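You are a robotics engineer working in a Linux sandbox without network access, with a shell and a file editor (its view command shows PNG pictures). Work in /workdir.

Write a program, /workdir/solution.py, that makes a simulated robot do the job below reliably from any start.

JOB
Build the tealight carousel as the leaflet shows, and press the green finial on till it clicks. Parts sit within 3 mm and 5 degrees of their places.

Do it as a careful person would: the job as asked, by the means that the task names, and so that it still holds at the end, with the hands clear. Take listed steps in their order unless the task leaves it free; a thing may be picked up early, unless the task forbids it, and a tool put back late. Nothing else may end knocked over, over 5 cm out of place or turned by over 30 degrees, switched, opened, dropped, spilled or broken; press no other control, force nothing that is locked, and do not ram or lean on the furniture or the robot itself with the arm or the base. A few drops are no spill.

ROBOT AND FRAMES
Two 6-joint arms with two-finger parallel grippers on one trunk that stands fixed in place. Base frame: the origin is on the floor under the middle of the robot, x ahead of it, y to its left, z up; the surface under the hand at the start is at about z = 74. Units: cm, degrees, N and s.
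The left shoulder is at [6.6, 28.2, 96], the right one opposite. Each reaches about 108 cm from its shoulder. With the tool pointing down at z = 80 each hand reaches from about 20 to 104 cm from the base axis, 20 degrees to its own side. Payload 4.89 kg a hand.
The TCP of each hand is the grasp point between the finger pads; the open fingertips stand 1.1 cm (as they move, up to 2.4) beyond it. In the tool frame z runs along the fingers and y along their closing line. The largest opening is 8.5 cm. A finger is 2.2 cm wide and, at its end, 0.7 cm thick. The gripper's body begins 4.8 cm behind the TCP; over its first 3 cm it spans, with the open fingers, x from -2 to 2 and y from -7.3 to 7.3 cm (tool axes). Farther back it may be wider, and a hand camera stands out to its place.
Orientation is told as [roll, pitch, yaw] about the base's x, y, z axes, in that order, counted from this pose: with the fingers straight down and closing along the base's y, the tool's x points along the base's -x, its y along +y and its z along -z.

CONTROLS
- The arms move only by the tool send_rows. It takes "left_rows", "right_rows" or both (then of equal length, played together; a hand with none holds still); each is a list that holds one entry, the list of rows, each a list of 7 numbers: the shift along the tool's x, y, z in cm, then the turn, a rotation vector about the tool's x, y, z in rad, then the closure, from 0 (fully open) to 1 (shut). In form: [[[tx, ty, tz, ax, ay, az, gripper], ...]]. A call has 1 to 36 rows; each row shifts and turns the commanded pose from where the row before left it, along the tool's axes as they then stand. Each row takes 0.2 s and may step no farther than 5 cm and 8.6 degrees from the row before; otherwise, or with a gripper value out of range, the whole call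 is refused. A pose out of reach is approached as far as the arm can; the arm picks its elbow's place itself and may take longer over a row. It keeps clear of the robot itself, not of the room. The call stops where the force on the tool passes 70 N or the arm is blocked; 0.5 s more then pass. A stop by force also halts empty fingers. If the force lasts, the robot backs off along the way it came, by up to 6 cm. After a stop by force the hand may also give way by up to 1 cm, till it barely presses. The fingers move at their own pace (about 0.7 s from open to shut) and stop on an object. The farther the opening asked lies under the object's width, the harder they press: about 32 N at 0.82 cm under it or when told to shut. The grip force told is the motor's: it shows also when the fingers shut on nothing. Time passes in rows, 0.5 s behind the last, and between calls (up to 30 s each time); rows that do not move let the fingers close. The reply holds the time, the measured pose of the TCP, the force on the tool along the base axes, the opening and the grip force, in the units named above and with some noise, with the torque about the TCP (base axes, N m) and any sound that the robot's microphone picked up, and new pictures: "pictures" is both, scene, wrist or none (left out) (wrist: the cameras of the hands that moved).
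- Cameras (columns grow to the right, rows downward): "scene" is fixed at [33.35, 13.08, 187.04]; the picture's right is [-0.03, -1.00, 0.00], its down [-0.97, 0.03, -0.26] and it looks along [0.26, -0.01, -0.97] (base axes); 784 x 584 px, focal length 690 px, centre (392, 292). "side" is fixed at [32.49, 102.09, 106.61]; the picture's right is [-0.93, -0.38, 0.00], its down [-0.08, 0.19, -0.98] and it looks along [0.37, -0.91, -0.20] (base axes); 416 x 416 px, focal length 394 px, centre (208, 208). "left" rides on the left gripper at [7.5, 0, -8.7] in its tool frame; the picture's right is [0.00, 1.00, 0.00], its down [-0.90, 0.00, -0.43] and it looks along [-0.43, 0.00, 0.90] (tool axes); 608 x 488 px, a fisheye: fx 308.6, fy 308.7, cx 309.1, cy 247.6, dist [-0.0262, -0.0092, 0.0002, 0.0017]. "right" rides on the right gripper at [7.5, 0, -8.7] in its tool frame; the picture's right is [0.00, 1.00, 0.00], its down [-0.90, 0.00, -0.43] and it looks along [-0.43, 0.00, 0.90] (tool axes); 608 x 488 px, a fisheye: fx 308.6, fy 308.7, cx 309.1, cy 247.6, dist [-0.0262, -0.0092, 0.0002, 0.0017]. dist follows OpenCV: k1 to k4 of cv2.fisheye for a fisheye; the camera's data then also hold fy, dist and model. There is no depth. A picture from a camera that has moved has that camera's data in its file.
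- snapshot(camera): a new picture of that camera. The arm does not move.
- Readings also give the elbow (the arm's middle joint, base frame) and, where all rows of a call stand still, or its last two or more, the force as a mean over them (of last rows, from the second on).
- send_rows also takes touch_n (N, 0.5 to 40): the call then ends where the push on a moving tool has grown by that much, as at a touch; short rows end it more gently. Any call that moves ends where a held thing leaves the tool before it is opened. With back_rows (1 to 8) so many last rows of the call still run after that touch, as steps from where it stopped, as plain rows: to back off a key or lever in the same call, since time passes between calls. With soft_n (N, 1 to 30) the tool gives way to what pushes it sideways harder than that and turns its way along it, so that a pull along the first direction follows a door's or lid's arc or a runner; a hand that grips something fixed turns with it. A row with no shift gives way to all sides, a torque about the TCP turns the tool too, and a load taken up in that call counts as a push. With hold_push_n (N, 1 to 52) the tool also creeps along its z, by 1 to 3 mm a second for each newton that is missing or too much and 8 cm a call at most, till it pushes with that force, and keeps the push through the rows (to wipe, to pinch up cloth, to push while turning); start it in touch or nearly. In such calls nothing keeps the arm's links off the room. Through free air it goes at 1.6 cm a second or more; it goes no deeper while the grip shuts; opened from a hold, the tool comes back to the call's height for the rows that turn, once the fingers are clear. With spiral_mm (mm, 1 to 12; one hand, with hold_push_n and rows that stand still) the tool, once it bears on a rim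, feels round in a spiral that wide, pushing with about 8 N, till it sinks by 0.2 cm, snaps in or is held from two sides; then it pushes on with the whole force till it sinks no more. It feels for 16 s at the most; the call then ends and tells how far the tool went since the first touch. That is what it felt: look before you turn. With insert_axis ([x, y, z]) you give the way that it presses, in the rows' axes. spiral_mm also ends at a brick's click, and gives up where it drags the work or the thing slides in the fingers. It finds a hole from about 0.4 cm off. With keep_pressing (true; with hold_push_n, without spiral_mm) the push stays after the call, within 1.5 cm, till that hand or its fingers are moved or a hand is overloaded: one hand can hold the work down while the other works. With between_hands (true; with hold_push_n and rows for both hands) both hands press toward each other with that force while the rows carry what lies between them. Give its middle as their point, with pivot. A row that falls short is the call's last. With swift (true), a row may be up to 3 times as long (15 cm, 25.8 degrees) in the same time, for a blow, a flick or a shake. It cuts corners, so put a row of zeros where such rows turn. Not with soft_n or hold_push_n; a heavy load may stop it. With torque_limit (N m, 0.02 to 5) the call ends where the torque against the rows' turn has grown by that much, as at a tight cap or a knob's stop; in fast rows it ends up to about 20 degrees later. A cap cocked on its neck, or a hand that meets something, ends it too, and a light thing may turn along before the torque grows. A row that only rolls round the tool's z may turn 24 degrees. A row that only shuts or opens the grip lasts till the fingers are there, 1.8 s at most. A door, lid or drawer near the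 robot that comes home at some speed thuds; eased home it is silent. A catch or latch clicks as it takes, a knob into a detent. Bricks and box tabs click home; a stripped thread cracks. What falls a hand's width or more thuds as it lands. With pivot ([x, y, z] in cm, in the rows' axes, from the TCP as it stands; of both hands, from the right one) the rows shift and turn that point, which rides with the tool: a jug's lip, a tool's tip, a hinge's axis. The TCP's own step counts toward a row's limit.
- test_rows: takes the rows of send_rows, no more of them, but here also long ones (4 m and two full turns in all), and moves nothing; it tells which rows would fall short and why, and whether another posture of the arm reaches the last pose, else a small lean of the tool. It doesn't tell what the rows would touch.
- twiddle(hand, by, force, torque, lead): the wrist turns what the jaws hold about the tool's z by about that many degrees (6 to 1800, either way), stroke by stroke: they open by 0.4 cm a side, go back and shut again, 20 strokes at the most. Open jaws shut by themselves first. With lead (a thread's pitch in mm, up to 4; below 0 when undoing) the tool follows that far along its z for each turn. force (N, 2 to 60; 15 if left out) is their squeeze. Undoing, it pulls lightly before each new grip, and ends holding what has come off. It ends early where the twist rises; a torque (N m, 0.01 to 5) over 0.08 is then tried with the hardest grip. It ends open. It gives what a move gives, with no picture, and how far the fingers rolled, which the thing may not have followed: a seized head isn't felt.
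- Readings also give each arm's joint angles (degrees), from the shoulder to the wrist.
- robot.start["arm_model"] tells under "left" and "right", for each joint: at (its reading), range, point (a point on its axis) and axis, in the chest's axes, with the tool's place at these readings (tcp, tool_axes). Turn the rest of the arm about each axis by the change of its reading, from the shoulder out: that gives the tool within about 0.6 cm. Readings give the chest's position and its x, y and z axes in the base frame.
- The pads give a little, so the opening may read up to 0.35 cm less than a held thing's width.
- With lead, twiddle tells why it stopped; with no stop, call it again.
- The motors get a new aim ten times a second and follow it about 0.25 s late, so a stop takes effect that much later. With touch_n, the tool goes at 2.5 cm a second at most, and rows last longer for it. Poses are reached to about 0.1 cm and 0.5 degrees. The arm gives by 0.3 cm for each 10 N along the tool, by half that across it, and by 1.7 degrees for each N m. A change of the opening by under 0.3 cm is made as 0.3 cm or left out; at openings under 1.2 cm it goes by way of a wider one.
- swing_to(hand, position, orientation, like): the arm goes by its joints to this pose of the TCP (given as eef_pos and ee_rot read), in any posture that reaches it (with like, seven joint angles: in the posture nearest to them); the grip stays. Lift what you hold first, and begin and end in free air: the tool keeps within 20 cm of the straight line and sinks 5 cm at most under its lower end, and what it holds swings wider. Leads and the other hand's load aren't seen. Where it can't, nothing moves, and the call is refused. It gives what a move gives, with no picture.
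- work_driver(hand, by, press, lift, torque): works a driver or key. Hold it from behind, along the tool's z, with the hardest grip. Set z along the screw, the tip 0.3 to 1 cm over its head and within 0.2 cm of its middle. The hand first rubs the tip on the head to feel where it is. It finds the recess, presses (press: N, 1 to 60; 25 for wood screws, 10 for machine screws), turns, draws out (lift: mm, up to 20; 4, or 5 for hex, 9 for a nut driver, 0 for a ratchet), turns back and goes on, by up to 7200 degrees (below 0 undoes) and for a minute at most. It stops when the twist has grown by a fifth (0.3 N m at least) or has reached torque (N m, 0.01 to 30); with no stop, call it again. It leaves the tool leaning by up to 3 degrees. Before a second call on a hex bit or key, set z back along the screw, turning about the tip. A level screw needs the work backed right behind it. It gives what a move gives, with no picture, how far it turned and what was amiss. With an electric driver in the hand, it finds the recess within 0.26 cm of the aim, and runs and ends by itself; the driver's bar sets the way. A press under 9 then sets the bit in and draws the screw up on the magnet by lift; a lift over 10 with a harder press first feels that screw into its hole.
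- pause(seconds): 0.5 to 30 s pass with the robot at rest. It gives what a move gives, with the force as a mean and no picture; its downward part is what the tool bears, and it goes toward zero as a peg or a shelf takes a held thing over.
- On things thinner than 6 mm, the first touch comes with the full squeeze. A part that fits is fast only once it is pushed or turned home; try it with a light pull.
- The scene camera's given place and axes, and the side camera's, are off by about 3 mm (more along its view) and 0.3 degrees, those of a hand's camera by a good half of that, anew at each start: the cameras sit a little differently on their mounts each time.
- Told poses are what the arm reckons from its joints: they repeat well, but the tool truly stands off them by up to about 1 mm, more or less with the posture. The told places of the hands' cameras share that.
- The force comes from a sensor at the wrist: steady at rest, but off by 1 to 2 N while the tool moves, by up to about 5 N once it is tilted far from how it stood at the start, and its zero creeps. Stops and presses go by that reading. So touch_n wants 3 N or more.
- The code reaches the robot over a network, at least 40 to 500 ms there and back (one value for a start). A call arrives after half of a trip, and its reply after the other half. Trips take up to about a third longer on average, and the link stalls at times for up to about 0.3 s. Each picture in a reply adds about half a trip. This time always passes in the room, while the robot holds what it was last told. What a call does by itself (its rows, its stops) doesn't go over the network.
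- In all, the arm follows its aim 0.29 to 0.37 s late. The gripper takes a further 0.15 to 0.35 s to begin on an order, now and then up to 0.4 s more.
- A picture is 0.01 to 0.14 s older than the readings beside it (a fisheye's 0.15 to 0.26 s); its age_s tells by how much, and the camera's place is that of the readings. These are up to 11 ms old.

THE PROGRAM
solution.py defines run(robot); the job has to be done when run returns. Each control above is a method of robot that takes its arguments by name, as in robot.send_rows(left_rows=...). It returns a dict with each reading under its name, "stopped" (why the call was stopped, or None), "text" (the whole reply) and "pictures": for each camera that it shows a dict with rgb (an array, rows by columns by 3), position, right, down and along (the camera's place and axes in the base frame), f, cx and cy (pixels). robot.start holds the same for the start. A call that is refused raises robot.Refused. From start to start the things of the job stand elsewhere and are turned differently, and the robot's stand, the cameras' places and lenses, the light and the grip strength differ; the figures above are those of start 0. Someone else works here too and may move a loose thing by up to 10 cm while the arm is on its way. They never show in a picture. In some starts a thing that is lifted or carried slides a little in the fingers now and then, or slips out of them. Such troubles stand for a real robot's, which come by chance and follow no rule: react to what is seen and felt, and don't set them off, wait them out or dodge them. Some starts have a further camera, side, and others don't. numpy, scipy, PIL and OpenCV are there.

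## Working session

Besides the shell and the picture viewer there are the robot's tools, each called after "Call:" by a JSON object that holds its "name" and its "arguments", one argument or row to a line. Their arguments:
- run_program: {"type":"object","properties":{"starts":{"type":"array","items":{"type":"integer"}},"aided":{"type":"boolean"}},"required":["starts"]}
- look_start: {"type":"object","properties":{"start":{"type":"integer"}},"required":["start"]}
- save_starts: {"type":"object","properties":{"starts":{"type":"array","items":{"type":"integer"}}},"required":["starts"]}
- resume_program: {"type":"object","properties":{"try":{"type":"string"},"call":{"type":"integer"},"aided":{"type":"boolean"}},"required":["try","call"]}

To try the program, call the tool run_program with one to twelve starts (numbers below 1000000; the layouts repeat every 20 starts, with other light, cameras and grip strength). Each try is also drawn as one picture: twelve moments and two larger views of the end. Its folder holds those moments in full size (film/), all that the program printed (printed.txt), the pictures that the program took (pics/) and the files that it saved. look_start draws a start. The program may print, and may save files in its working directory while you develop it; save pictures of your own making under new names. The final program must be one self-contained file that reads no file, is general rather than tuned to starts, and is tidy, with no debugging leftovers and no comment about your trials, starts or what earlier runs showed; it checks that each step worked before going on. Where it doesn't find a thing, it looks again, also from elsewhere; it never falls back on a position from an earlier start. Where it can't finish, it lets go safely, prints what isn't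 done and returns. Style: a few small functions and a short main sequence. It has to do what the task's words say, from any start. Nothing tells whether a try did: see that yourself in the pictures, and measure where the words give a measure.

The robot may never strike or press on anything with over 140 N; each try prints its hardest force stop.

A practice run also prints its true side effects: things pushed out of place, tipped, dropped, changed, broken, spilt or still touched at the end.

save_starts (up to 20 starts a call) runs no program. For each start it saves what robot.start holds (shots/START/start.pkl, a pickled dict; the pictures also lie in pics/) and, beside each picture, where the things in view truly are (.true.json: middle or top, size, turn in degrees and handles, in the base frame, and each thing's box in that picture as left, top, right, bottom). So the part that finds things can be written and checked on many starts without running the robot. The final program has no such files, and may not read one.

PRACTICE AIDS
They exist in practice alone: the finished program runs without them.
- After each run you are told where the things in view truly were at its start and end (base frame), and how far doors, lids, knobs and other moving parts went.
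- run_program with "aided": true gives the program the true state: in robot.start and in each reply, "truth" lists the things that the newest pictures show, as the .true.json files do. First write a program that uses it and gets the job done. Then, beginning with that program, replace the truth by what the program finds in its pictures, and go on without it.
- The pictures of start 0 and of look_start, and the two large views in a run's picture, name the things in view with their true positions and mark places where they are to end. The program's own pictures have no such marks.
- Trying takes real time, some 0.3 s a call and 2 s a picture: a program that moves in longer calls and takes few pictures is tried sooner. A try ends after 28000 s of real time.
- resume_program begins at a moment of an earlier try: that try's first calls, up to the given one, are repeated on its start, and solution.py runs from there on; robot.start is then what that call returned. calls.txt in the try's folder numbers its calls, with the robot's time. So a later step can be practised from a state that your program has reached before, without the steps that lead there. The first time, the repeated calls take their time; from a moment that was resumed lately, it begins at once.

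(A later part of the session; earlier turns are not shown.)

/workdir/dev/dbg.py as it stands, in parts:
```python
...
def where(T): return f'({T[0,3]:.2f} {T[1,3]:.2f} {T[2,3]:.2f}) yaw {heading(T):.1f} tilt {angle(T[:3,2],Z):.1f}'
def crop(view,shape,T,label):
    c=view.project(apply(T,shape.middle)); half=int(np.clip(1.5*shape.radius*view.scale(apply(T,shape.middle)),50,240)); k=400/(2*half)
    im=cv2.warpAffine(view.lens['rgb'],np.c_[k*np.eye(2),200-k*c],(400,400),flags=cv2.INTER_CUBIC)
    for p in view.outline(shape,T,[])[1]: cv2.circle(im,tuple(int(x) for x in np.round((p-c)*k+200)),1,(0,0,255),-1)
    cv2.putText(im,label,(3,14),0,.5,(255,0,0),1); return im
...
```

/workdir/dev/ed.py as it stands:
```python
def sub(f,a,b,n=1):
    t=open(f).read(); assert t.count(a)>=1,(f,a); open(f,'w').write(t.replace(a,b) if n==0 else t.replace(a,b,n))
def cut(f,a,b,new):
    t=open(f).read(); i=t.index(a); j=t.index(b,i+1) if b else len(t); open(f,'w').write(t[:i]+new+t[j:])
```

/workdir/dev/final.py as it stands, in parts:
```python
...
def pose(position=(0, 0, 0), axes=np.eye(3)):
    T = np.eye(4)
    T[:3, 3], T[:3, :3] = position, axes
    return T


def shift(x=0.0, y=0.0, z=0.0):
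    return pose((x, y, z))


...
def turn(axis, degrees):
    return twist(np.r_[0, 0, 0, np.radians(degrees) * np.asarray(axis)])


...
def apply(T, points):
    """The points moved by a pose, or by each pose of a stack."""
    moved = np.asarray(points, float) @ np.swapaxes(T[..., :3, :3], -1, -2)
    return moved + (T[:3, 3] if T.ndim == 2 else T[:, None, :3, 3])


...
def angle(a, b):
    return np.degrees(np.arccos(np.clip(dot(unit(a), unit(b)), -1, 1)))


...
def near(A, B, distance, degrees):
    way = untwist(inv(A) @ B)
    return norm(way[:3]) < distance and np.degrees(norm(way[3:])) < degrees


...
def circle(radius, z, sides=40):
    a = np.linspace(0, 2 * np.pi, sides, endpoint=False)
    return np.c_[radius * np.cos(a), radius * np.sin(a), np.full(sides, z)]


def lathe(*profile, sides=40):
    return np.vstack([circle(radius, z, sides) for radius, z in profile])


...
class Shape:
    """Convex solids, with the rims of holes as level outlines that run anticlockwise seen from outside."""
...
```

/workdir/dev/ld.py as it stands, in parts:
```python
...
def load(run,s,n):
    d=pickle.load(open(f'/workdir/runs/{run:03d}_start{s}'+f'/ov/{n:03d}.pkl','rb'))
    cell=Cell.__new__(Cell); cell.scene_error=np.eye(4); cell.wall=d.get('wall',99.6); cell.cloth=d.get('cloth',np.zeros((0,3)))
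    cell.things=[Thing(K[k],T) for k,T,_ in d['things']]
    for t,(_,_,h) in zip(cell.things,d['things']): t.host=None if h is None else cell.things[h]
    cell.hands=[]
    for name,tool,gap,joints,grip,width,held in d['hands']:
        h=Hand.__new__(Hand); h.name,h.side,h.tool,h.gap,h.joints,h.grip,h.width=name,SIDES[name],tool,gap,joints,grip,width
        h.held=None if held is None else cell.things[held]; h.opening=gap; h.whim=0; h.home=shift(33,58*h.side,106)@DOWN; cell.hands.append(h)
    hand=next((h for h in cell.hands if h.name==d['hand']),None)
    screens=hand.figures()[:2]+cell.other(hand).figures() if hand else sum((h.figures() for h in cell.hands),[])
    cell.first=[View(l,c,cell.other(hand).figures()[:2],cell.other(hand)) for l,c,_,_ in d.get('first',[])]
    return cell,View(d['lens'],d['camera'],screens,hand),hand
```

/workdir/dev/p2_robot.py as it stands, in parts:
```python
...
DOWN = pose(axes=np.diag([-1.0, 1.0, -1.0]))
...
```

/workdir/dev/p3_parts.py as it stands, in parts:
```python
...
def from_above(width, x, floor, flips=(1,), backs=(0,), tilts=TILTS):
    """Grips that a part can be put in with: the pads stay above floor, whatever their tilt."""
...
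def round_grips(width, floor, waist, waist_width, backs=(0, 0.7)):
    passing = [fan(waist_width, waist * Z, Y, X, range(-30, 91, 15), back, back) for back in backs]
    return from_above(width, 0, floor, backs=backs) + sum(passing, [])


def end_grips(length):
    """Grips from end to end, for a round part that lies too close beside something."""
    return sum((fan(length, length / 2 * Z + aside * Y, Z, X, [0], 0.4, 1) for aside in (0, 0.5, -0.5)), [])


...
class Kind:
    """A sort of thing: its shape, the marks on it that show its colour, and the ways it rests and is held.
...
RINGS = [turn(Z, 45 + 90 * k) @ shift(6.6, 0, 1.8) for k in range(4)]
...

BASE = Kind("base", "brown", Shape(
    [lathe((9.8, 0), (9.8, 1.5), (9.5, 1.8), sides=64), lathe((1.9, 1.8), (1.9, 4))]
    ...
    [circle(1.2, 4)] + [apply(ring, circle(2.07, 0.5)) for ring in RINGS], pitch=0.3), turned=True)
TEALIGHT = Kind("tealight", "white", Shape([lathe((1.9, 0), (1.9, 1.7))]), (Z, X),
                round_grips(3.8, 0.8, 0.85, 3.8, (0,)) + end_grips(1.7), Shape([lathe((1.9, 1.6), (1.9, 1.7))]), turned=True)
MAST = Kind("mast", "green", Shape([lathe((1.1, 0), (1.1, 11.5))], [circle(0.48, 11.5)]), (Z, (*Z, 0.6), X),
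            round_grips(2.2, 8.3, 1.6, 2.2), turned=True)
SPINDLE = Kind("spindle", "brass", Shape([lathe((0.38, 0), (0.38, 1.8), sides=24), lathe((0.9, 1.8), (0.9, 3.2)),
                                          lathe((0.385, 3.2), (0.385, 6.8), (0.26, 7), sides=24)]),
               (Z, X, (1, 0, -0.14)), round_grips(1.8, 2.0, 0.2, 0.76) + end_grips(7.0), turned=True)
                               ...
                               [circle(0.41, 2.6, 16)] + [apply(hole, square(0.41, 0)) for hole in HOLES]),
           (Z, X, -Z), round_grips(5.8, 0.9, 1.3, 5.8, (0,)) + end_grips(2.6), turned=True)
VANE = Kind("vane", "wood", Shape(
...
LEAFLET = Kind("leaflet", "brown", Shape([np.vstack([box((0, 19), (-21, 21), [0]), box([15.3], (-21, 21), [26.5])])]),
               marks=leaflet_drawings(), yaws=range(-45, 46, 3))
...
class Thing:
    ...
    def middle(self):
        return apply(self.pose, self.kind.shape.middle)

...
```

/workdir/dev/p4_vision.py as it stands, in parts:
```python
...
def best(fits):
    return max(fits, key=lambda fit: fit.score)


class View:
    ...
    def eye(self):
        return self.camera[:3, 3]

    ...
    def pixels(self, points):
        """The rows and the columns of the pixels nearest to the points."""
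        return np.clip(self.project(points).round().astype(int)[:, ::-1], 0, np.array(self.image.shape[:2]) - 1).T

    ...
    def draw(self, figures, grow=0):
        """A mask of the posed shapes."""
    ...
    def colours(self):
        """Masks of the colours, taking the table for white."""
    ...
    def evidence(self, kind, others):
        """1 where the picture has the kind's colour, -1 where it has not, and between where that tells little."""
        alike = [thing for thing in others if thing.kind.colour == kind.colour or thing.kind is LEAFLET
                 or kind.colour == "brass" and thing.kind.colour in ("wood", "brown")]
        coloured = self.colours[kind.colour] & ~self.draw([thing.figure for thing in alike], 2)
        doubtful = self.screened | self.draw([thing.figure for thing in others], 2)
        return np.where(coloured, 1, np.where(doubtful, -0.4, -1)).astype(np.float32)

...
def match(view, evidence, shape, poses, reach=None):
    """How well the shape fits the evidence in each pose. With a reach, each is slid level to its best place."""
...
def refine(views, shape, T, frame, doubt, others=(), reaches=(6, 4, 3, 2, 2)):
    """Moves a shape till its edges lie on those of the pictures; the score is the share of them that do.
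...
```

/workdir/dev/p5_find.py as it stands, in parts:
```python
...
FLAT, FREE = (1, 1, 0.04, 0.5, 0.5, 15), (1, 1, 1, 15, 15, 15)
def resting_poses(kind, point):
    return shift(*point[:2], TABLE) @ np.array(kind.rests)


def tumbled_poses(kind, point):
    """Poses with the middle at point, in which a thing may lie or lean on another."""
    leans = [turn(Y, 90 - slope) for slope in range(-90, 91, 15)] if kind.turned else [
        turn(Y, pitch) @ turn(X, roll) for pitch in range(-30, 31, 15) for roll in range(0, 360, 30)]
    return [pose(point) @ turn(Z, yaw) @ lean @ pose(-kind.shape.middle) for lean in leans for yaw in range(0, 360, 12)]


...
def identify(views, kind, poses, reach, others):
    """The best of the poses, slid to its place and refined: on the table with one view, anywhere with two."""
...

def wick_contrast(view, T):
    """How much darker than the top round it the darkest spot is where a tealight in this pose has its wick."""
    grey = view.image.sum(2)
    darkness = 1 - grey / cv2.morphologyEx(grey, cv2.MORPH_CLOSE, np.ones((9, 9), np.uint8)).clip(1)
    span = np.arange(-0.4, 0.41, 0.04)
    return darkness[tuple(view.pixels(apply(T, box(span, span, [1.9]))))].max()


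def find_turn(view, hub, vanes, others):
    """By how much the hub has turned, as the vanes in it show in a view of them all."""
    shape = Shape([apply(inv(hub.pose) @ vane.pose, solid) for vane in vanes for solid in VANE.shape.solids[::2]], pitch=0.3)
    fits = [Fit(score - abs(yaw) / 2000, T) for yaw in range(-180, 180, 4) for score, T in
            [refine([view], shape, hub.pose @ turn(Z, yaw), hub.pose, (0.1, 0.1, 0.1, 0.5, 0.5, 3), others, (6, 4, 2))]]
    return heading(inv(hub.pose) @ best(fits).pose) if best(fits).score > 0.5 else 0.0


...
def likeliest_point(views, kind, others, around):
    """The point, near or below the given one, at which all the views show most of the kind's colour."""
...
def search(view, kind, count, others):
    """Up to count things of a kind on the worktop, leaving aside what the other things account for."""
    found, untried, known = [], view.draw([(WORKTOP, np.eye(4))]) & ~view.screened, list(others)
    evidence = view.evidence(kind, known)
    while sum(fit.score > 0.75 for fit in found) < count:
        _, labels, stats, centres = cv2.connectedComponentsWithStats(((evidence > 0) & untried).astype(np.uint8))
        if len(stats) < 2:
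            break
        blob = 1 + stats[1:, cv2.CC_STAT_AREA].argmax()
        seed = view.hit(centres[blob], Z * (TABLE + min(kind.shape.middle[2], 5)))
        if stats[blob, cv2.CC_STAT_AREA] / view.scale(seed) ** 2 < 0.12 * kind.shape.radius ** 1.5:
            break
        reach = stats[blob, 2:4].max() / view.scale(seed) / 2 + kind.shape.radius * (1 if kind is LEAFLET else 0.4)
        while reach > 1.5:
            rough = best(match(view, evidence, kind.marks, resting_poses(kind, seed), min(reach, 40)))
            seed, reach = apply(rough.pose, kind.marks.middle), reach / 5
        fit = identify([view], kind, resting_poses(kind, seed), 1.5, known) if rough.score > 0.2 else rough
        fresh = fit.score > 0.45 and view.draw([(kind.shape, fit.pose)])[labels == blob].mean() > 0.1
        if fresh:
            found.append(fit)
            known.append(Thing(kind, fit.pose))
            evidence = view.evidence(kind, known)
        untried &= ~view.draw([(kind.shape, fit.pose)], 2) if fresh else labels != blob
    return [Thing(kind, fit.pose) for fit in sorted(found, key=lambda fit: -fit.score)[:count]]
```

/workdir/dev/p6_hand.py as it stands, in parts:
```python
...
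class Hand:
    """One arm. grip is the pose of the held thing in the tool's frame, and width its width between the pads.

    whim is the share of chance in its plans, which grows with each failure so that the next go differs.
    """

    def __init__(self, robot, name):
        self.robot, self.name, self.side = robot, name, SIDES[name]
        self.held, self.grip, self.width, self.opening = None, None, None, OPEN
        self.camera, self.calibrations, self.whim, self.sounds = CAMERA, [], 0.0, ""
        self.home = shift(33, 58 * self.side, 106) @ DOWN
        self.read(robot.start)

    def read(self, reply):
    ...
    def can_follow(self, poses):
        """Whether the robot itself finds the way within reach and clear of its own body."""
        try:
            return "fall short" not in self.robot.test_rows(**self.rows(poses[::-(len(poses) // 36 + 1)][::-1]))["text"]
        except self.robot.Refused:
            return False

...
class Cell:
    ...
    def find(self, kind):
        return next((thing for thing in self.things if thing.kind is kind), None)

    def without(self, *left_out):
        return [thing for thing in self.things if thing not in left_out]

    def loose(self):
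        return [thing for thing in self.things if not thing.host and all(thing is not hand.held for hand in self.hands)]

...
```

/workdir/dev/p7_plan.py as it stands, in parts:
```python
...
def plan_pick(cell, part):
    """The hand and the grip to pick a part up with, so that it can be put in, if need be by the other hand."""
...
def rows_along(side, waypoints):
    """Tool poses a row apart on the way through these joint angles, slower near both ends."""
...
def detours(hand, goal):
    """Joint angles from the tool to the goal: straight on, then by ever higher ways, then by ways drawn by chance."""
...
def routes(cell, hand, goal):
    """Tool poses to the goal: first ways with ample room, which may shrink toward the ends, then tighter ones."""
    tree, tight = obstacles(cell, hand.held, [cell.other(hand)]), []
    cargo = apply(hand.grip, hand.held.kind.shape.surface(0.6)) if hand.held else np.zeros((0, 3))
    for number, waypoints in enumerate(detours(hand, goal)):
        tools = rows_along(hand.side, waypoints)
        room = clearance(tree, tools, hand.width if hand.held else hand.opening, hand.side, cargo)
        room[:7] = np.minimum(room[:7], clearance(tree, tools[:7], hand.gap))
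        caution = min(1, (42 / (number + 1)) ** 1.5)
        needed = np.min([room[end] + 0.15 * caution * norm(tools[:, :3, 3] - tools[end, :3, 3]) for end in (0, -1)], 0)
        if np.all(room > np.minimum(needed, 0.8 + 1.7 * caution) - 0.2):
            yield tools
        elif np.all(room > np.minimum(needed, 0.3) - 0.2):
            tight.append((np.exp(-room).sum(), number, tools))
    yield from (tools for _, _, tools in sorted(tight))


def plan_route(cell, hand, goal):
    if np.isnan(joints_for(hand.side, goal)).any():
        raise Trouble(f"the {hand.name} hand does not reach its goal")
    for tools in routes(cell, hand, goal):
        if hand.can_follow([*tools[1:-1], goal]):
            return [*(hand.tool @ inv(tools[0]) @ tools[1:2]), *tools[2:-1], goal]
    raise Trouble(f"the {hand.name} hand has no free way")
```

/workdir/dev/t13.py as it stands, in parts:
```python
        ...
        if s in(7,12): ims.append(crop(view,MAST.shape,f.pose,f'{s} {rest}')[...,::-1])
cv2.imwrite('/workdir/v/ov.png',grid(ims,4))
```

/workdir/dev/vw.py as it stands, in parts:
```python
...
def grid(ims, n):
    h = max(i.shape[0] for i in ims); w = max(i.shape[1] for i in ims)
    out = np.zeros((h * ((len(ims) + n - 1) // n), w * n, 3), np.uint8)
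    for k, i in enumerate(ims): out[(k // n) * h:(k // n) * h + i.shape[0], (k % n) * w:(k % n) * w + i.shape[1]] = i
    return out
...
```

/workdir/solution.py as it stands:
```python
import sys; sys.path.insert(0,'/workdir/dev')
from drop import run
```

```bash
cd /workdir/dev; python - <<'E'
from ed import *
# retrace
sub('p7_plan.py','''    for number, waypoints in enumerate(detours(hand, goal)):
        tools = rows_along(hand.side, waypoints)
''','''    retrace = [hand.trail[::-1]] * int(near(hand.tool, hand.trail[-1], 0.5, 2) and near(goal, hand.trail[0], 0.5, 2))
    for number, tools in enumerate(itertools.chain(retrace, (rows_along(hand.side, way) for way in detours(hand, goal)))):
''')
sub('p7_plan.py','''        if hand.can_follow([*tools[1:-1], goal]):
''','''        if hand.can_follow([*tools[1:-1], goal]):
            hand.trail = tools
''')
sub('p6_hand.py','''        self.home = shift(33, 58 * self.side, 106) @ DOWN
''','''        self.home = shift(33, 58 * self.side, 106) @ DOWN
        self.trail = np.array([self.home, self.home])
''')
sub('p6_hand.py','''    whim is the share of chance in its plans, which grows with each failure so that the next go differs.
''','''    trail is its last route. whim is the share of chance in its plans; it grows with each failure, so that the
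    next go differs.
''')
sub('ld.py','h.whim=0;','h.whim=0; h.trail=np.array([np.eye(4)]*2);')
# search: no unset variable
cut('p5_find.py','        while reach > 1.5:','        fit = identify([view], kind, resting_poses(kind, seed), 1.5','''        for reach in [min(reach, 40)] + [finer for finer in (reach / 5, reach / 25) if finer > 1.5]:
            rough = best(match(view, evidence, kind.marks, resting_poses(kind, seed), reach))
            seed = apply(rough.pose, kind.marks.middle)
''')
# wick
cut('p5_find.py','def wick_contrast(view, T):','def find_turn(view','''def wick_up(views, T):
    """A tealight's pose, turned over if the end that the views show has no wick on it."""
    span, contrasts = np.arange(-0.4, 0.41, 0.04), []
    for view in views:
        if 15 < angle(view.eye - T[:3, 3], T[:3, 2]) < 70:
            grey = view.image.sum(2)
            darkness = 1 - grey / cv2.morphologyEx(grey, cv2.MORPH_CLOSE, np.ones((9, 9), np.uint8)).clip(1)
            contrasts.append(darkness[tuple(view.pixels(apply(T, box(span, span, [1.9]))))].max())
    wick_up.log = np.round(contrasts, 2)  # DEBUG
    return T if max(contrasts, default=1) > 0.06 else T @ overturn(1.7)


''')
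sub('p3_parts.py','''def end_grips(length):''','''def overturn(height):
    return shift(z=height) @ turn(X, 180)


def disc_grips(width, height):
    """Grips on a short, wide part: from its top, from its bottom, from the side and by its faces."""
    upended = [grip._replace(tool=overturn(height) @ grip.tool, final=False) for grip in from_above(width, 0, 0.5)]
    return round_grips(width, 0.8 + (height > 2) * 0.1, height / 2, width, (0,)) + upended + end_grips(height)


def end_grips(length):''')
cut('p3_parts.py','TEALIGHT = Kind(','MAST = Kind(','''TEALIGHT = Kind("tealight", "white", Shape([lathe((1.9, 0), (1.9, 1.7))]), (Z, X), disc_grips(3.8, 1.7),
                Shape([lathe((1.9, 1.6), (1.9, 1.7))]), turned=True)
''')
sub('p3_parts.py','round_grips(5.8, 0.9, 1.3, 5.8, (0,)) + end_grips(2.6), turned','disc_grips(5.8, 2.6), turned')
sub('p3_parts.py','''def disc_grips(width, height):''','''def disc_grips(width, height, floor):''')
sub('p3_parts.py','0.8 + (height > 2) * 0.1','floor')
sub('p3_parts.py','disc_grips(3.8, 1.7)','disc_grips(3.8, 1.7, 0.8)')
sub('p3_parts.py','disc_grips(5.8, 2.6)','disc_grips(5.8, 2.6, 0.9)')
# brass on the base
cut('p4_vision.py','        alike = [thing for thing in others if thing.kind.colour','        doubtful =','''        alike = [thing.figure for thing in others if thing.kind.colour == kind.colour or thing.kind is LEAFLET
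                 or kind is SPINDLE and thing.kind.colour in ("wood", "white")]
        alike += [(RIMS, thing.pose) for thing in others if kind is SPINDLE and thing.kind is BASE]
        coloured = self.colours[kind.colour] & ~self.draw(alike, 2)
''')
cut('p3_parts.py','BASE = Kind(','TEALIGHT = Kind(','''RIMS = Shape([apply(ring, lathe((2.28, 0), (2.28, 0.5))) for ring in RINGS])
BASE = Kind("base", "brown", Shape([lathe((9.8, 0), (9.8, 1.5), (9.5, 1.8), sides=64), lathe((1.9, 1.8), (1.9, 4)), *RIMS.solids],
                                   [circle(1.2, 4)] + [apply(ring, circle(2.07, 0.5)) for ring in RINGS], pitch=0.3), turned=True)
''')
E
cat > t19.py <<'E'
from ld import *
from dbg import crop, where
from vw import grid
ims=[]
cell,v,h=load(14,14,78); th=[t for t in cell.things if t.kind is not SPINDLE]
print('scene',[t.middle for t in search(v,SPINDLE,1,th)])
ims.append(cv2.resize((v.evidence(SPINDLE,th)*127+127).astype(np.uint8)[150:400,250:500],(400,400))[...,None].repeat(3,2))
cell,v,h=load(14,14,80); views=cell.first+[v]; sp=cell.find(SPINDLE); others=[t for t in cell.without(sp) if t.kind is not LEAFLET]
f=identify(views[:1],SPINDLE,resting_poses(SPINDLE,np.array([66.6,16,75])),3,others); print(f.score,where(f.pose))
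p=likeliest_point(views,SPINDLE,others,sp.middle); f=identify(views,SPINDLE,tumbled_poses(SPINDLE,p),SPINDLE.shape.radius,others); print(p,f.score,where(f.pose))
sp.pose=f.pose; pl=plan_pick(cell,sp); print(sp.middle,pl.cost,pl.grip and pl.grip[1:])
ims+=[crop(x,SPINDLE.shape,f.pose,'')[...,::-1] for x in views]
for n in (52,200,296):
    cell,v,h=load(14,16,n); views=cell.first+[v]; t=min((t for t in cell.loose() if t.kind is TEALIGHT),key=lambda t:t.middle[2]); others=cell.without(t)
    c={52:(69.2,2,77),200:(56.57,19.9,75),296:(52.6,20,75)}[n]
    fits=[refine(views,TEALIGHT.shape,pose(c)@turn(Z,y)@turn(Y,12)@shift(z=-.85),pose(c),FREE,others) for y in range(0,360,45)]
    f=best(fits); print(n,[round(x.score,2) for x in fits],where(f.pose),apply(f.pose,TEALIGHT.shape.middle),wick_up(views,f.pose)[2,2],wick_up.log)
    if n>52: ims+=[crop(x,TEALIGHT.shape,f.pose,'')[...,::-1] for x in views]
    t.pose=f.pose@overturn(1.7); pl=plan_pick(cell,t); print(pl.cost,pl.grip and (pl.grip[1:],angle(pl.grip.tool[:3,2],-Z)))
cv2.imwrite('/workdir/v/ov.png',cv2.resize(grid(ims,4),None,fx=.7,fy=.7))
E
python t19.py
```

```text
scene []
-0.4861644638547993 (68.00 16.65 75.34) yaw -157.1 tilt 98.0
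[65.85 15.51 76.7 ] 0.5170960348117436 (63.41 14.37 76.08) yaw -59.1 tilt 89.4
[66.58 15.85 76.11] inf None
52 [np.float64(0.81), np.float64(0.84), np.float64(0.91), np.float64(0.88), np.float64(0.88), np.float64(0.9), np.float64(0.89), np.float64(0.84)] (69.26 1.94 76.38) yaw 100.2 tilt 9.7 [69.36  2.05 77.22] -0.9857234449023219 [0.02]
7.361954548526809 ((3.8, 0.32653061224489793, False, 1.4), np.float64(159.99999999968514))
200 [np.float64(0.59), np.float64(0.55), np.float64(0.59), np.float64(0.58), np.float64(0.54), np.float64(0.6), np.float64(0.59), np.float64(0.59)] (56.53 20.06 73.87) yaw -133.9 tilt 4.9 [56.51 20.   74.71] -0.996406893368991 [0.02]
9.333866614438676 ((3.8, 0.0, False, 1.4), np.float64(179.99988540334746))
296 [np.float64(0.72), np.float64(0.73), np.float64(0.74), np.float64(0.73), np.float64(0.73), np.float64(0.73), np.float64(0.72), np.float64(0.73)] (52.58 19.96 74.46) yaw 82.5 tilt 1.7 [52.59 19.98 75.31] -0.9995579491887815 [0.04 0.02]
6.976946453007925 ((3.8, 0.08163265306122448, False, 1.4), np.float64(169.99999999935014))
```

View /workdir/v/ov.png

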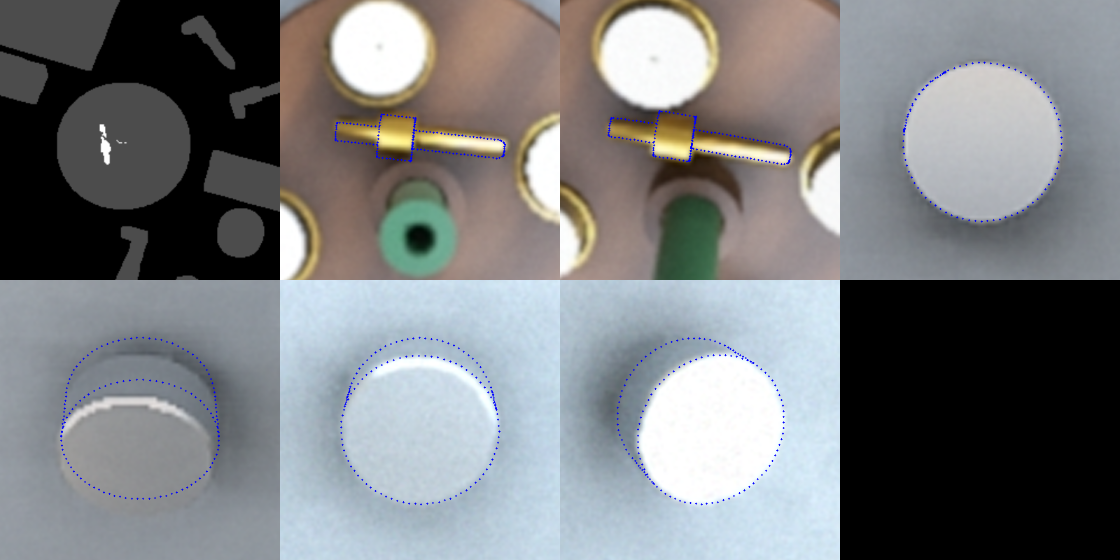

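```bash
cd /workdir; ls; ls dev; wc -l dev/p*.py; cat dev/build.py
```

```text
dev
pics
runs
shots
solution.py
start0
v
__pycache__
base.py
build.py
dbg.py
drop.py
drops.txt
ed.py
final.py
fitdev.py
fix0.pkl
ld.py
lg.sh
ov.py
p1_geometry.py
p2_robot.py
p3_parts.py
p4_vision.py
p5_find.py
p6_hand.py
p7_plan.py
p8_job.py
st.py
t1.py
t10.py
t11.py
t12.py
t13.py
t14.py
t15.py
t16.py
t17.py
t18.py
t19.py
t2.py
t3.py
t4.py
t5.py
t6.py
t7.py
t8.py
t9.py
tb.py
tp.py
tv.py
vw.py
  172 dev/p1_geometry.py
   95 dev/p2_robot.py
  157 dev/p3_parts.py
  204 dev/p4_vision.py
  166 dev/p5_find.py
  173 dev/p6_hand.py
  284 dev/p7_plan.py
  422 dev/p8_job.py
 1673 total
"""joins the pieces into one self-contained file; with 'dev' writes the importing stub instead"""
import re,sys,glob,ast
if 'dev' in sys.argv:
    open('/workdir/solution.py','w').write("import sys; sys.path.insert(0,'/workdir/dev')\nfrom p8_job import *\n"); sys.exit()
out=[]
for f in sorted(glob.glob('/workdir/dev/p[1-9]_*.py')):
    lines=[l for l in open(f).read().split('\n') if not re.match(r'from (p\d_\w+|dbg) import',l) and not re.match(r'\s*log\(',l) and '# DEBUG' not in l]
    out.append('\n'.join(lines).strip('\n'))
text='\n\n\n'.join(out)+'\n'
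ast.parse(text); open('/workdir/dev/final.py','w').write(text)
if 'final' in sys.argv: open('/workdir/solution.py','w').write(text)
print(len(text.split('\n')),'lines; longest',max(map(len,text.split('\n'))))
```

```bash
cd /workdir/dev; cat p1_geometry.py p2_robot.py p3_parts.py
```

```text
"""Builds the tealight carousel: tealights, mast, spindle, hub, vanes and finial, in that order.

The fixed camera finds the parts and the hand cameras measure them. A part that lies on its side is
passed from one hand to the other, so that it can be put in from above. Units: cm, degrees and N.
"""
import functools
import itertools
from collections import Counter, namedtuple

import cv2
import numpy as np
from scipy.spatial import ConvexHull, cKDTree
from scipy.spatial.transform import Rotation

X, Y, Z = np.eye(3)
TABLE = 74.0


# ---------------------------------------------------------------- poses (4 x 4 matrices)

def pose(position=(0, 0, 0), axes=np.eye(3)):
    T = np.eye(4)
    T[:3, 3], T[:3, :3] = position, axes
    return T


def shift(x=0.0, y=0.0, z=0.0):
    return pose((x, y, z))


def twist(step):
    """The pose of a six-vector: a shift, then a rotation vector in rad."""
    return pose(step[:3], cv2.Rodrigues(np.array(step[3:6], float))[0])


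def untwist(T):
    return np.r_[T[:3, 3], Rotation.from_matrix(T[:3, :3]).as_rotvec()]


def turn(axis, degrees):
    return twist(np.r_[0, 0, 0, np.radians(degrees) * np.asarray(axis)])


def inv(T):
    return np.linalg.inv(T)


def apply(T, points):
    """The points moved by a pose, or by each pose of a stack."""
    moved = np.asarray(points, float) @ np.swapaxes(T[..., :3, :3], -1, -2)
    return moved + (T[:3, 3] if T.ndim == 2 else T[:, None, :3, 3])


def norm(v):
    return np.linalg.norm(v, axis=-1)


def dot(a, b):
    return np.sum(a * b, -1)


def unit(v):
    return v / (norm(v)[..., None] + 1e-12)


def angle(a, b):
    return np.degrees(np.arccos(np.clip(dot(unit(a), unit(b)), -1, 1)))


def heading(T):
    return np.degrees(np.arctan2(T[1, 0], T[0, 0]))


def near(A, B, distance, degrees):
    way = untwist(inv(A) @ B)
    return norm(way[:3]) < distance and np.degrees(norm(way[3:])) < degrees


def wrap(degrees, period=360.0):
    return (degrees + period / 2) % period - period / 2


def aligning(a, b):
    """The least turn that takes direction a to direction b."""
    axis = np.cross(a, b)
    return turn(unit(axis) if norm(axis) > 1e-9 else X, angle(a, b))


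def between(start, end, step):
    """Poses along the straight way from start (left out) to end."""
    way = untwist(inv(start) @ end)
    count = int(max(norm(way[:3]), np.degrees(norm(way[3:])) / 4) / step) + 1
    return [start @ twist(way * k / count) for k in range(1, count + 1)]


# ---------------------------------------------------------------- shapes

def box(x, y, z):
    return np.array(list(itertools.product(x, y, z)), float)


def circle(radius, z, sides=40):
    a = np.linspace(0, 2 * np.pi, sides, endpoint=False)
    return np.c_[radius * np.cos(a), radius * np.sin(a), np.full(sides, z)]


def lathe(*profile, sides=40):
    return np.vstack([circle(radius, z, sides) for radius, z in profile])


def square(half, z):
    return circle(half * np.sqrt(2), z, 8)[1::2]


def edge_samples(a, b, normal_1, normal_2, pitch):
    """Rows of point, tangent and the two faces' normals, along the edge from a to b."""
    count = max(1, round(norm(b - a) / pitch))
    points = a + np.outer((np.arange(count) + 0.5) / count, b - a)
    return np.hstack([points, np.tile(np.r_[unit(b - a), normal_1, normal_2], (count, 1))])


class Shape:
    """Convex solids, with the rims of holes as level outlines that run anticlockwise seen from outside."""

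    def __init__(self, solids, rims=(), pitch=0.15):
        self.solids, self.rims, self.pitch = [np.asarray(solid, float) for solid in solids], rims, pitch
        self.hulls = [ConvexHull(solid) for solid in self.solids]
        self.planes = [np.unique(hull.equations.round(5), axis=0) for hull in self.hulls]
        self.corners = np.vstack(self.solids)
        self.middle = (self.corners.min(0) + self.corners.max(0)) / 2
        self.radius = norm(self.corners - self.middle).max()

    def edges(self):
        rows = []
        for hull in self.hulls:
            for face, others in enumerate(hull.neighbors):
                for corner, other in enumerate(others):
                    normals = hull.equations[[face, other], :3]
                    if face < other and normals[0] @ normals[1] < 0.99999:
                        ends = hull.points[np.delete(hull.simplices[face], corner)]
                        rows.append(edge_samples(*ends, *normals, self.pitch))
        for rim in self.rims:
            out = unit(np.cross(rim[1] - rim[0], rim[2] - rim[1]))
            for a, b in zip(rim, np.roll(rim, -1, 0)):
                rows.append(edge_samples(a, b, out, np.cross(out, unit(b - a)), self.pitch))
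        return np.vstack(rows).reshape(-1, 4, 3)

    @functools.cache
    def surface(self, pitch):
        """Points all over the surface, about pitch apart."""
        cloud = [self.corners]
        for solid, planes in zip(self.solids, self.planes):
            ticks = [np.linspace(a, b, int((b - a) / pitch) + 2) for a, b in zip(solid.min(0), solid.max(0))]
            points = np.stack(np.meshgrid(*ticks), -1).reshape(-1, 3)
            for _ in range(3):
                height = points @ planes[:, :3].T + planes[:, 3]
                near = np.abs(height.max(1)) < pitch / 2
                points = (points - height.max(1)[:, None] * planes[height.argmax(1), :3])[near]
            cloud.append(points)
        return np.vstack(cloud)

    def hides(self, points, eye, grow=-0.02):
        """Which of the points lie in or behind this shape as seen from eye, all in its own frame."""
        hidden = np.zeros(len(points), bool)
        for planes in self.planes:
            height = points @ planes[:, :3].T + planes[:, 3] - grow
            slope = (eye - points) @ planes[:, :3].T + 1e-12
            crossing = -height / slope
            enter = np.where(slope < 0, crossing, 0).max(1)
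            hidden |= np.maximum(enter, 0) < np.where(slope > 0, crossing, 1).min(1)
        return hidden
from p1_geometry import *


# ---------------------------------------------------------------- the robot's build

SIDES = {"left": 1, "right": -1}
DOWN = pose(axes=np.diag([-1.0, 1.0, -1.0]))
CAMERA = shift(7.5, 0, -8.7) @ turn(Y, -25.47) @ turn(Z, 90)
LIMITS = np.array([(-170, 170), (-54, 112), (14, 160), (-66, 273), (18, 162), (-175, 175)])
UPPER_ARM, FOREARM, OFFSET, WRIST, TOOL = 42.5, 39.2, 13.35, 10.0, 24.2
OPEN = 8.53


def fingertip(gap):
    """How far the fingertips stand beyond the TCP."""
    return np.sqrt(5.7 ** 2 - (gap / 2 - 0.6) ** 2) - 3.29


def pads(gap, tip):
    outline = [(1.07, tip - 3.72), (1.07, tip - 0.4), (0.95, tip - 0.12), (0.67, tip)]
    return [[(a * x, b * (gap / 2 + y), z) for x, z in outline for y in (0, 0.67) for a in (1, -1)] for b in (1, -1)]


@functools.cache
def gripper(gap):
    """The shapes of the fingers, of the body and of the camera, in the tool's frame."""
    h, tip = gap / 2, fingertip(gap)
    backs = [box((-1.07, 1.07), (s * (h + 0.6), s * (h + 1.35)), (tip - 3.8, tip - 0.6)) for s in (1, -1)]
    linkage = [(h + 0.05, tip - 3.75), (h + 1.4, tip - 3.6), (h + 2.9, tip - 4.4), (6.2 + h / 4, -6.3 - 0.65 * h),
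               (4, -9.5), (0.6 + h / 10, -6)]
    body = [[(x, s * y, z) for y, z in linkage for x in (-1.95, 1.95)] for s in (1, -1)]
    body += [box((-2, 2), (-4.2, 4.2), (-7.8, -4.8)), lathe((4, -14.2), (4, -7.8), sides=12),
             box((-5.2, -2.8), (-2, 2), (-12, -8.2))]
    return Shape(pads(gap, tip) + backs), Shape(body), Shape([box((3.5, 9.8), (-1.6, 1.6), (-12.5, -8.1))])


@functools.cache
def open_pads():
    """The edges of the open finger pads that show clearly in the hand's own camera."""
    shape, eye = Shape(pads(8.51, 1.065), pitch=0.05), CAMERA[:3, 3]
    points, _, first, second = shape.edges.transpose(1, 0, 2)
    contour = (dot(eye - points, first) > 0) != (dot(eye - points, second) > 0)
    shape.edges = shape.edges[contour & ((points[:, 2] > 0.06) | (points[:, 0] < -1) & (points[:, 2] > -2.1))]
    return shape


def arm_frame(side, q1):
    """The shoulder's centre, and the level directions along and across the arm's plane."""
    a = np.radians(-side * q1)
    along, across = np.c_[np.cos(a), np.sin(a), 0 * a], np.c_[-np.sin(a), np.cos(a), 0 * a]
    return np.array([6.0, 42.0 * side, 96.0]), along, across


def joints_for(side, tools):
    """The six joint angles for each tool pose, elbow up; NaN where it is out of reach."""
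    tools = np.reshape(tools, (-1, 4, 4))
    axis, tool_x = tools[:, :3, 2], tools[:, :3, 0]
    wrist = tools[:, :3, 3] - TOOL * axis - arm_frame(side, 0.0)[0]
    with np.errstate(invalid="ignore"):
        q1 = -np.degrees(side * np.arctan2(wrist[:, 1], wrist[:, 0]) + np.arcsin(OFFSET / norm(wrist[:, :2])))
        _, along, across = arm_frame(side, q1)
        link = unit(np.cross(axis, across))
        reach, height = dot(wrist - WRIST * link, along), (wrist - WRIST * link)[:, 2]
        q3 = np.arccos((reach ** 2 + height ** 2 - UPPER_ARM ** 2 - FOREARM ** 2) / (2 * UPPER_ARM * FOREARM))
        q2 = np.arctan2(reach, height) - np.arctan2(FOREARM * np.sin(q3), UPPER_ARM + FOREARM * np.cos(q3))
        q4 = q2 + q3 - np.arctan2(-link[:, 2], dot(link, along))
        q5 = np.arccos(-side * dot(axis, across))
        q6 = -side * np.arctan2(dot(np.cross(tool_x, link), axis), -dot(link, tool_x))
    joints = np.c_[q1, np.degrees(np.c_[q2, q3, q4, q5, q6])]
    joints[~np.all((joints > LIMITS[:, 0] + 4) & (joints < LIMITS[:, 1] - 4), 1)] = np.nan
    return joints


def arm_at(side, joints):
    """For each row of joint angles: the tool's pose, and the centres of balls that fill the arm."""
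    joints = np.reshape(joints, (-1, 6))
    shoulder, along, across = arm_frame(side, joints[:, 0])
    q2, q3, q4, q5, q6 = np.radians(joints[:, 1:].T[..., None])
    inward = -side * across
    elbow = shoulder + UPPER_ARM * (along * np.sin(q2) + Z * np.cos(q2))
    forearm = elbow + FOREARM * (along * np.sin(q2 + q3) + Z * np.cos(q2 + q3))
    link = along * np.cos(q2 + q3 - q4) - Z * np.sin(q2 + q3 - q4)
    wrist = forearm + OFFSET * inward + WRIST * link
    axis = inward * np.cos(q5) + np.cross(across, link) * np.sin(q5)
    tool_x = -link * np.cos(q6) + side * np.cross(axis, link) * np.sin(q6)
    tools = np.tile(np.eye(4), (len(joints), 1, 1))
    tools[:, :3] = np.stack([tool_x, np.cross(axis, tool_x), axis, wrist + TOOL * axis], -1)
    limbs = [(shoulder + 13.8 * inward, elbow + 13.8 * inward, 8), (elbow + 15 * inward, elbow - inward, 4),
             (elbow, forearm, 9), (forearm - 2 * inward, forearm + OFFSET * inward, 4),
             (wrist - 12.5 * link, wrist, 4), (wrist - 2.5 * axis, wrist + 8 * axis, 4)]
    balls = [a + (b - a) * share for a, b, count in limbs for share in np.linspace(0, 1, count)]
    return tools, np.stack(balls, 1)


BALL_RADII = np.r_[np.full(12, 7.0), np.full(9, 5.5), np.full(12, 4.8)]
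from p2_robot import *


# ---------------------------------------------------------------- the parts and how to hold them

# The tool's pose on the part, the part's width there, a cost, whether the part can be put in so, and how much wider
# the fingers stand on their way to it.
Grip = namedtuple("Grip", "tool width cost final spare", defaults=[1.4])
TILTS = (0, 10, -10, 20, -20, 30, -30, 45, -45)


def pinch(centre, across, toward, width):
    """The tool's pose that puts the middle of the pads' ends at centre, with the fingers pointing toward."""
    return pose(centre - toward * (fingertip(width) - 1.07), np.c_[np.cross(across, toward), across, toward])


def from_above(width, x, floor, flips=(1,), backs=(0,), tilts=TILTS):
    """Grips that a part can be put in with: the pads stay above floor, whatever their tilt."""
    grips = []
    for tilt, flip, back in itertools.product(tilts, flips, backs):
        sin, cos = np.sin(np.radians(tilt)), np.cos(np.radians(tilt))
        centre = np.array([x + back * np.sign(tilt), 0, floor + 0.4 + 0.675 * (abs(sin) + cos)])
        cost = (tilt / 35) ** 2 + back + (tilt < 0) * 0.1 + (flip < 0)
        if back == 0 or abs(tilt) > 25:
            grips.append(Grip(pinch(centre, flip * Y, -sin * X - cos * Z, width), width, cost, True))
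    return grips


def fan(width, centre, across, side, tilts, back, cost=0.0):
    """Grips to pick a part up with and pass it on: from one side, tilted about the closing line."""
    return [Grip(pinch(centre + back * side, flip * across, -apply(turn(across, tilt), side), width), width, cost, False)
            for tilt in tilts for flip in (1, -1)]


def round_grips(width, floor, waist, waist_width, backs=(0, 0.7)):
    passing = [fan(waist_width, waist * Z, Y, X, range(-30, 91, 15), back, back) for back in backs]
    return from_above(width, 0, floor, backs=backs) + sum(passing, [])


def overturn(height):
    return shift(z=height) @ turn(X, 180)


def disc_grips(width, height, floor):
    """Grips on a short, wide part: from its top, from its bottom, from the side and by its faces."""
    upended = [grip._replace(tool=overturn(height) @ grip.tool, final=False) for grip in from_above(width, 0, 0.5)]
    return round_grips(width, floor, height / 2, width, (0,)) + upended + end_grips(height)


def end_grips(length):
    """Grips from end to end, for a round part that lies too close beside something."""
    return sum((fan(length, length / 2 * Z + aside * Y, Z, X, [0], 0.4, 1) for aside in (0, 0.5, -0.5)), [])


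def vane_grips():
    grips = from_above(0.78, 1.6, 0.3, flips=(1, -1), tilts=TILTS[:7])
    width, normal = BLADE[:3, 1], BLADE[:3, 2]
    for side in (1, -1):
        for x, back, cost in ((7.5, 1.4, 0.0), (6.7, 1.3, 0.2), (8.8, 1.4, 0.3)):
            grips += fan(0.2, x * X + 0.6 * Z, side * normal, side * width, range(-60, 31, 15), back, cost)
        for back in (0.6, 0.85, 1.1):
            grips += fan(0.8, -1.6 * Z, side * X, side * Y, range(-90, 31, 15), back, 2 * back)
            grips += fan(1.2, 2.1 * X + 0.6 * Z, Z, side * Y, range(-30, 31, 15), back, 2 * back)
    return grips


class Kind:
    """A sort of thing: its shape, the marks on it that show its colour, and the ways it rests and is held.

    A rest is the direction that is up, with the height of the lowest point if that is off the table.
    """

    def __init__(self, name, colour, shape, rests=(Z,), grips=(), marks=None, yaws=range(0, 360, 10), turned=False):
        self.name, self.colour, self.shape, self.marks = name, colour, shape, marks or shape
        self.grips, self.turned = grips, turned
        self.spins = np.array([turn(Z, yaw) for yaw in range(0, 360 if turned else 1, 15)])
        self.rests = []
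        for rest in rests:
            T = aligning(unit(np.array(rest[:3], float)), Z)
            T = shift(*-apply(T, self.marks.middle)[:2], sum(rest[3:]) - apply(T, shape.corners)[:, 2].min()) @ T
            self.rests += [turn(Z, yaw) @ T for yaw in ([0] if turned and abs(T[2, 2]) > 0.99 else yaws)]


def leaflet_drawings():
    """The larger coloured drawings on the slanted card: middle and half axes, across it and up it."""
    ovals = [(16.5, 18.9, 3.6, 2.3), (8.3, 18.3, 3.6, 2.3), (0.2, 17.6, 3.6, 2.3), (-7.9, 17.1, 3.6, 2.3),
             (-16, 20.2, 2, 1.9), (-18.5, 26, 1.2, 1.1), (13.9, 25.6, 1.2, 0.8), (16.3, 3, 3, 1.9),
             (8.3, 3, 2.2, 1.8), (-1.9, 4, 4.2, 2.5), (-14, 6.6, 4.9, 4.8)]
    return Shape([apply(turn(Y, -60), lathe((1, 0), (1, 0.05), sides=20) * (b, a, 1) + (v, y, 0))
                  for y, v, a, b in ovals], pitch=0.6)


BLADE = shift(z=0.6) @ turn(X, 30)
RINGS = [turn(Z, 45 + 90 * k) @ shift(6.6, 0, 1.8) for k in range(4)]
HOLES = [turn(Z, 60 * k) @ shift(1.825, 0, 2.6) for k in range(6)]

RIMS = Shape([apply(ring, lathe((2.28, 0), (2.28, 0.5))) for ring in RINGS])
BASE = Kind("base", "brown", Shape([lathe((9.8, 0), (9.8, 1.5), (9.5, 1.8), sides=64), lathe((1.9, 1.8), (1.9, 4)), *RIMS.solids],
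                                   [circle(1.2, 4)] + [apply(ring, circle(2.07, 0.5)) for ring in RINGS], pitch=0.3), turned=True)
TEALIGHT = Kind("tealight", "white", Shape([lathe((1.9, 0), (1.9, 1.7))]), (Z, X), disc_grips(3.8, 1.7, 0.8),
                Shape([lathe((1.9, 1.6), (1.9, 1.7))]), turned=True)
MAST = Kind("mast", "green", Shape([lathe((1.1, 0), (1.1, 11.5))], [circle(0.48, 11.5)]), (Z, (*Z, 0.6), X),
            round_grips(2.2, 8.3, 1.6, 2.2), turned=True)
SPINDLE = Kind("spindle", "brass", Shape([lathe((0.38, 0), (0.38, 1.8), sides=24), lathe((0.9, 1.8), (0.9, 3.2)),
                                          lathe((0.385, 3.2), (0.385, 6.8), (0.26, 7), sides=24)]),
               (Z, X, (1, 0, -0.14)), round_grips(1.8, 2.0, 0.2, 0.76) + end_grips(7.0), turned=True)
HUB = Kind("hub", "red", Shape([lathe((2.9, 0), (2.9, 2.6))],
                               [circle(0.41, 2.6, 16)] + [apply(hole, square(0.41, 0)) for hole in HOLES]),
           (Z, X, -Z), disc_grips(5.8, 2.6, 0.9), turned=True)
VANE = Kind("vane", "wood", Shape(
    [box((-0.4, 3.6), (-0.39, 0.39), (0, 1.2)), np.vstack([square(0.4, 0), square(0.4, -1.74), square(0.24, -2)]),
     apply(BLADE, np.vstack([box([x], (-y, y), (-0.1, 0.1)) for x, y in ((3.3, 0.9), (8.5, 1.9), (9.6, 1.2))]))]),
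    ((0.144, 1, 0), (0.144, -1, 0), (0, 0.75, -0.67), (0, 0.22, -1), (-0.2, -0.6, 0.77), (*Z, 0.8)), vane_grips())
FINIAL = Kind("finial", "green", Shape([lathe((0.89, 0), (0.89, 2.67), (0.62, 3.15), (0.39, 3.31), (0.1, 3.4))],
                                       [circle(0.45, 0, 20)[::-1]]),
              (X, Z), round_grips(1.78, 1.4, -0.1, 1.78) + end_grips(3.4), turned=True)
HOLDER = Kind("holder", "grey", Shape([box((-14, 14), (-2.4, 2.4), (0, 2.8))], pitch=0.4), yaws=range(0, 180, 5))
BLOCK = Kind("block", "wood", Shape([box((-5.5, 5.5), (-2.5, 2.5), (0, 2.6))], pitch=0.3), yaws=range(0, 180, 10))
LEAFLET = Kind("leaflet", "brown", Shape([np.vstack([box((0, 19), (-21, 21), [0]), box([15.3], (-21, 21), [26.5])])]),
               marks=leaflet_drawings(), yaws=range(-45, 46, 3))

# The wall with its sill, from the wall's foot; the robot's trunk; the table's right end, where other work lies.
WALL = Shape([box((0, 1), (-90, 90), (TABLE, 135)), box((-5.6, 0), (-90, 90), (90.8, 92.8))])
KEEP_OFF = Shape([box((10, 19), (-55, 55), (TABLE, 83)), box((20, 76), (-80, -48), (TABLE, 81)),
                  box((76, 100), (-80, -58), (TABLE, 96))])

SYMMETRY = {BASE: 90, HUB: 60}
STOCK = {BASE: 1, LEAFLET: 1, BLOCK: 1, HOLDER: 1, MAST: 1, HUB: 1, FINIAL: 1, TEALIGHT: 4, VANE: 6, SPINDLE: 1}

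# The steps in their order: what a part is put onto, its places there, how far it goes in, and how far short of
# that it may be let go.
Step = namedtuple("Step", "host seats depth slack")
STEPS = {TEALIGHT: Step(BASE, RINGS, 0.5, 0.25), MAST: Step(BASE, [shift(z=1.8)], 2.2, 0.8),
         SPINDLE: Step(MAST, [shift(z=9.7)], 1.8, 0.8), HUB: Step(SPINDLE, [shift(z=3.2)], 3.8, 1.3),
         VANE: Step(HUB, HOLES, 2.0, 0.8), FINIAL: Step(HUB, [shift(z=2.85)], 1.0, 0.4)}


class Thing:
    """One thing in the room. host is the thing that it has been built onto."""

    def __init__(self, kind, T):
        self.kind, self.pose, self.host, self.tries = kind, T, None, 0

    @property
    def figure(self):
        return self.kind.shape, self.pose

    @property
    def middle(self):
        return apply(self.pose, self.kind.shape.middle)

    def contains(self, points):
        local = apply(inv(self.pose), points)
        return np.any([(local @ planes[:, :3].T + planes[:, 3]).max(1) < -0.3 for planes in self.kind.shape.planes], 0)

    def stands_on(self, other):
        return self is other or self.host is not None and self.host.stands_on(other)
```

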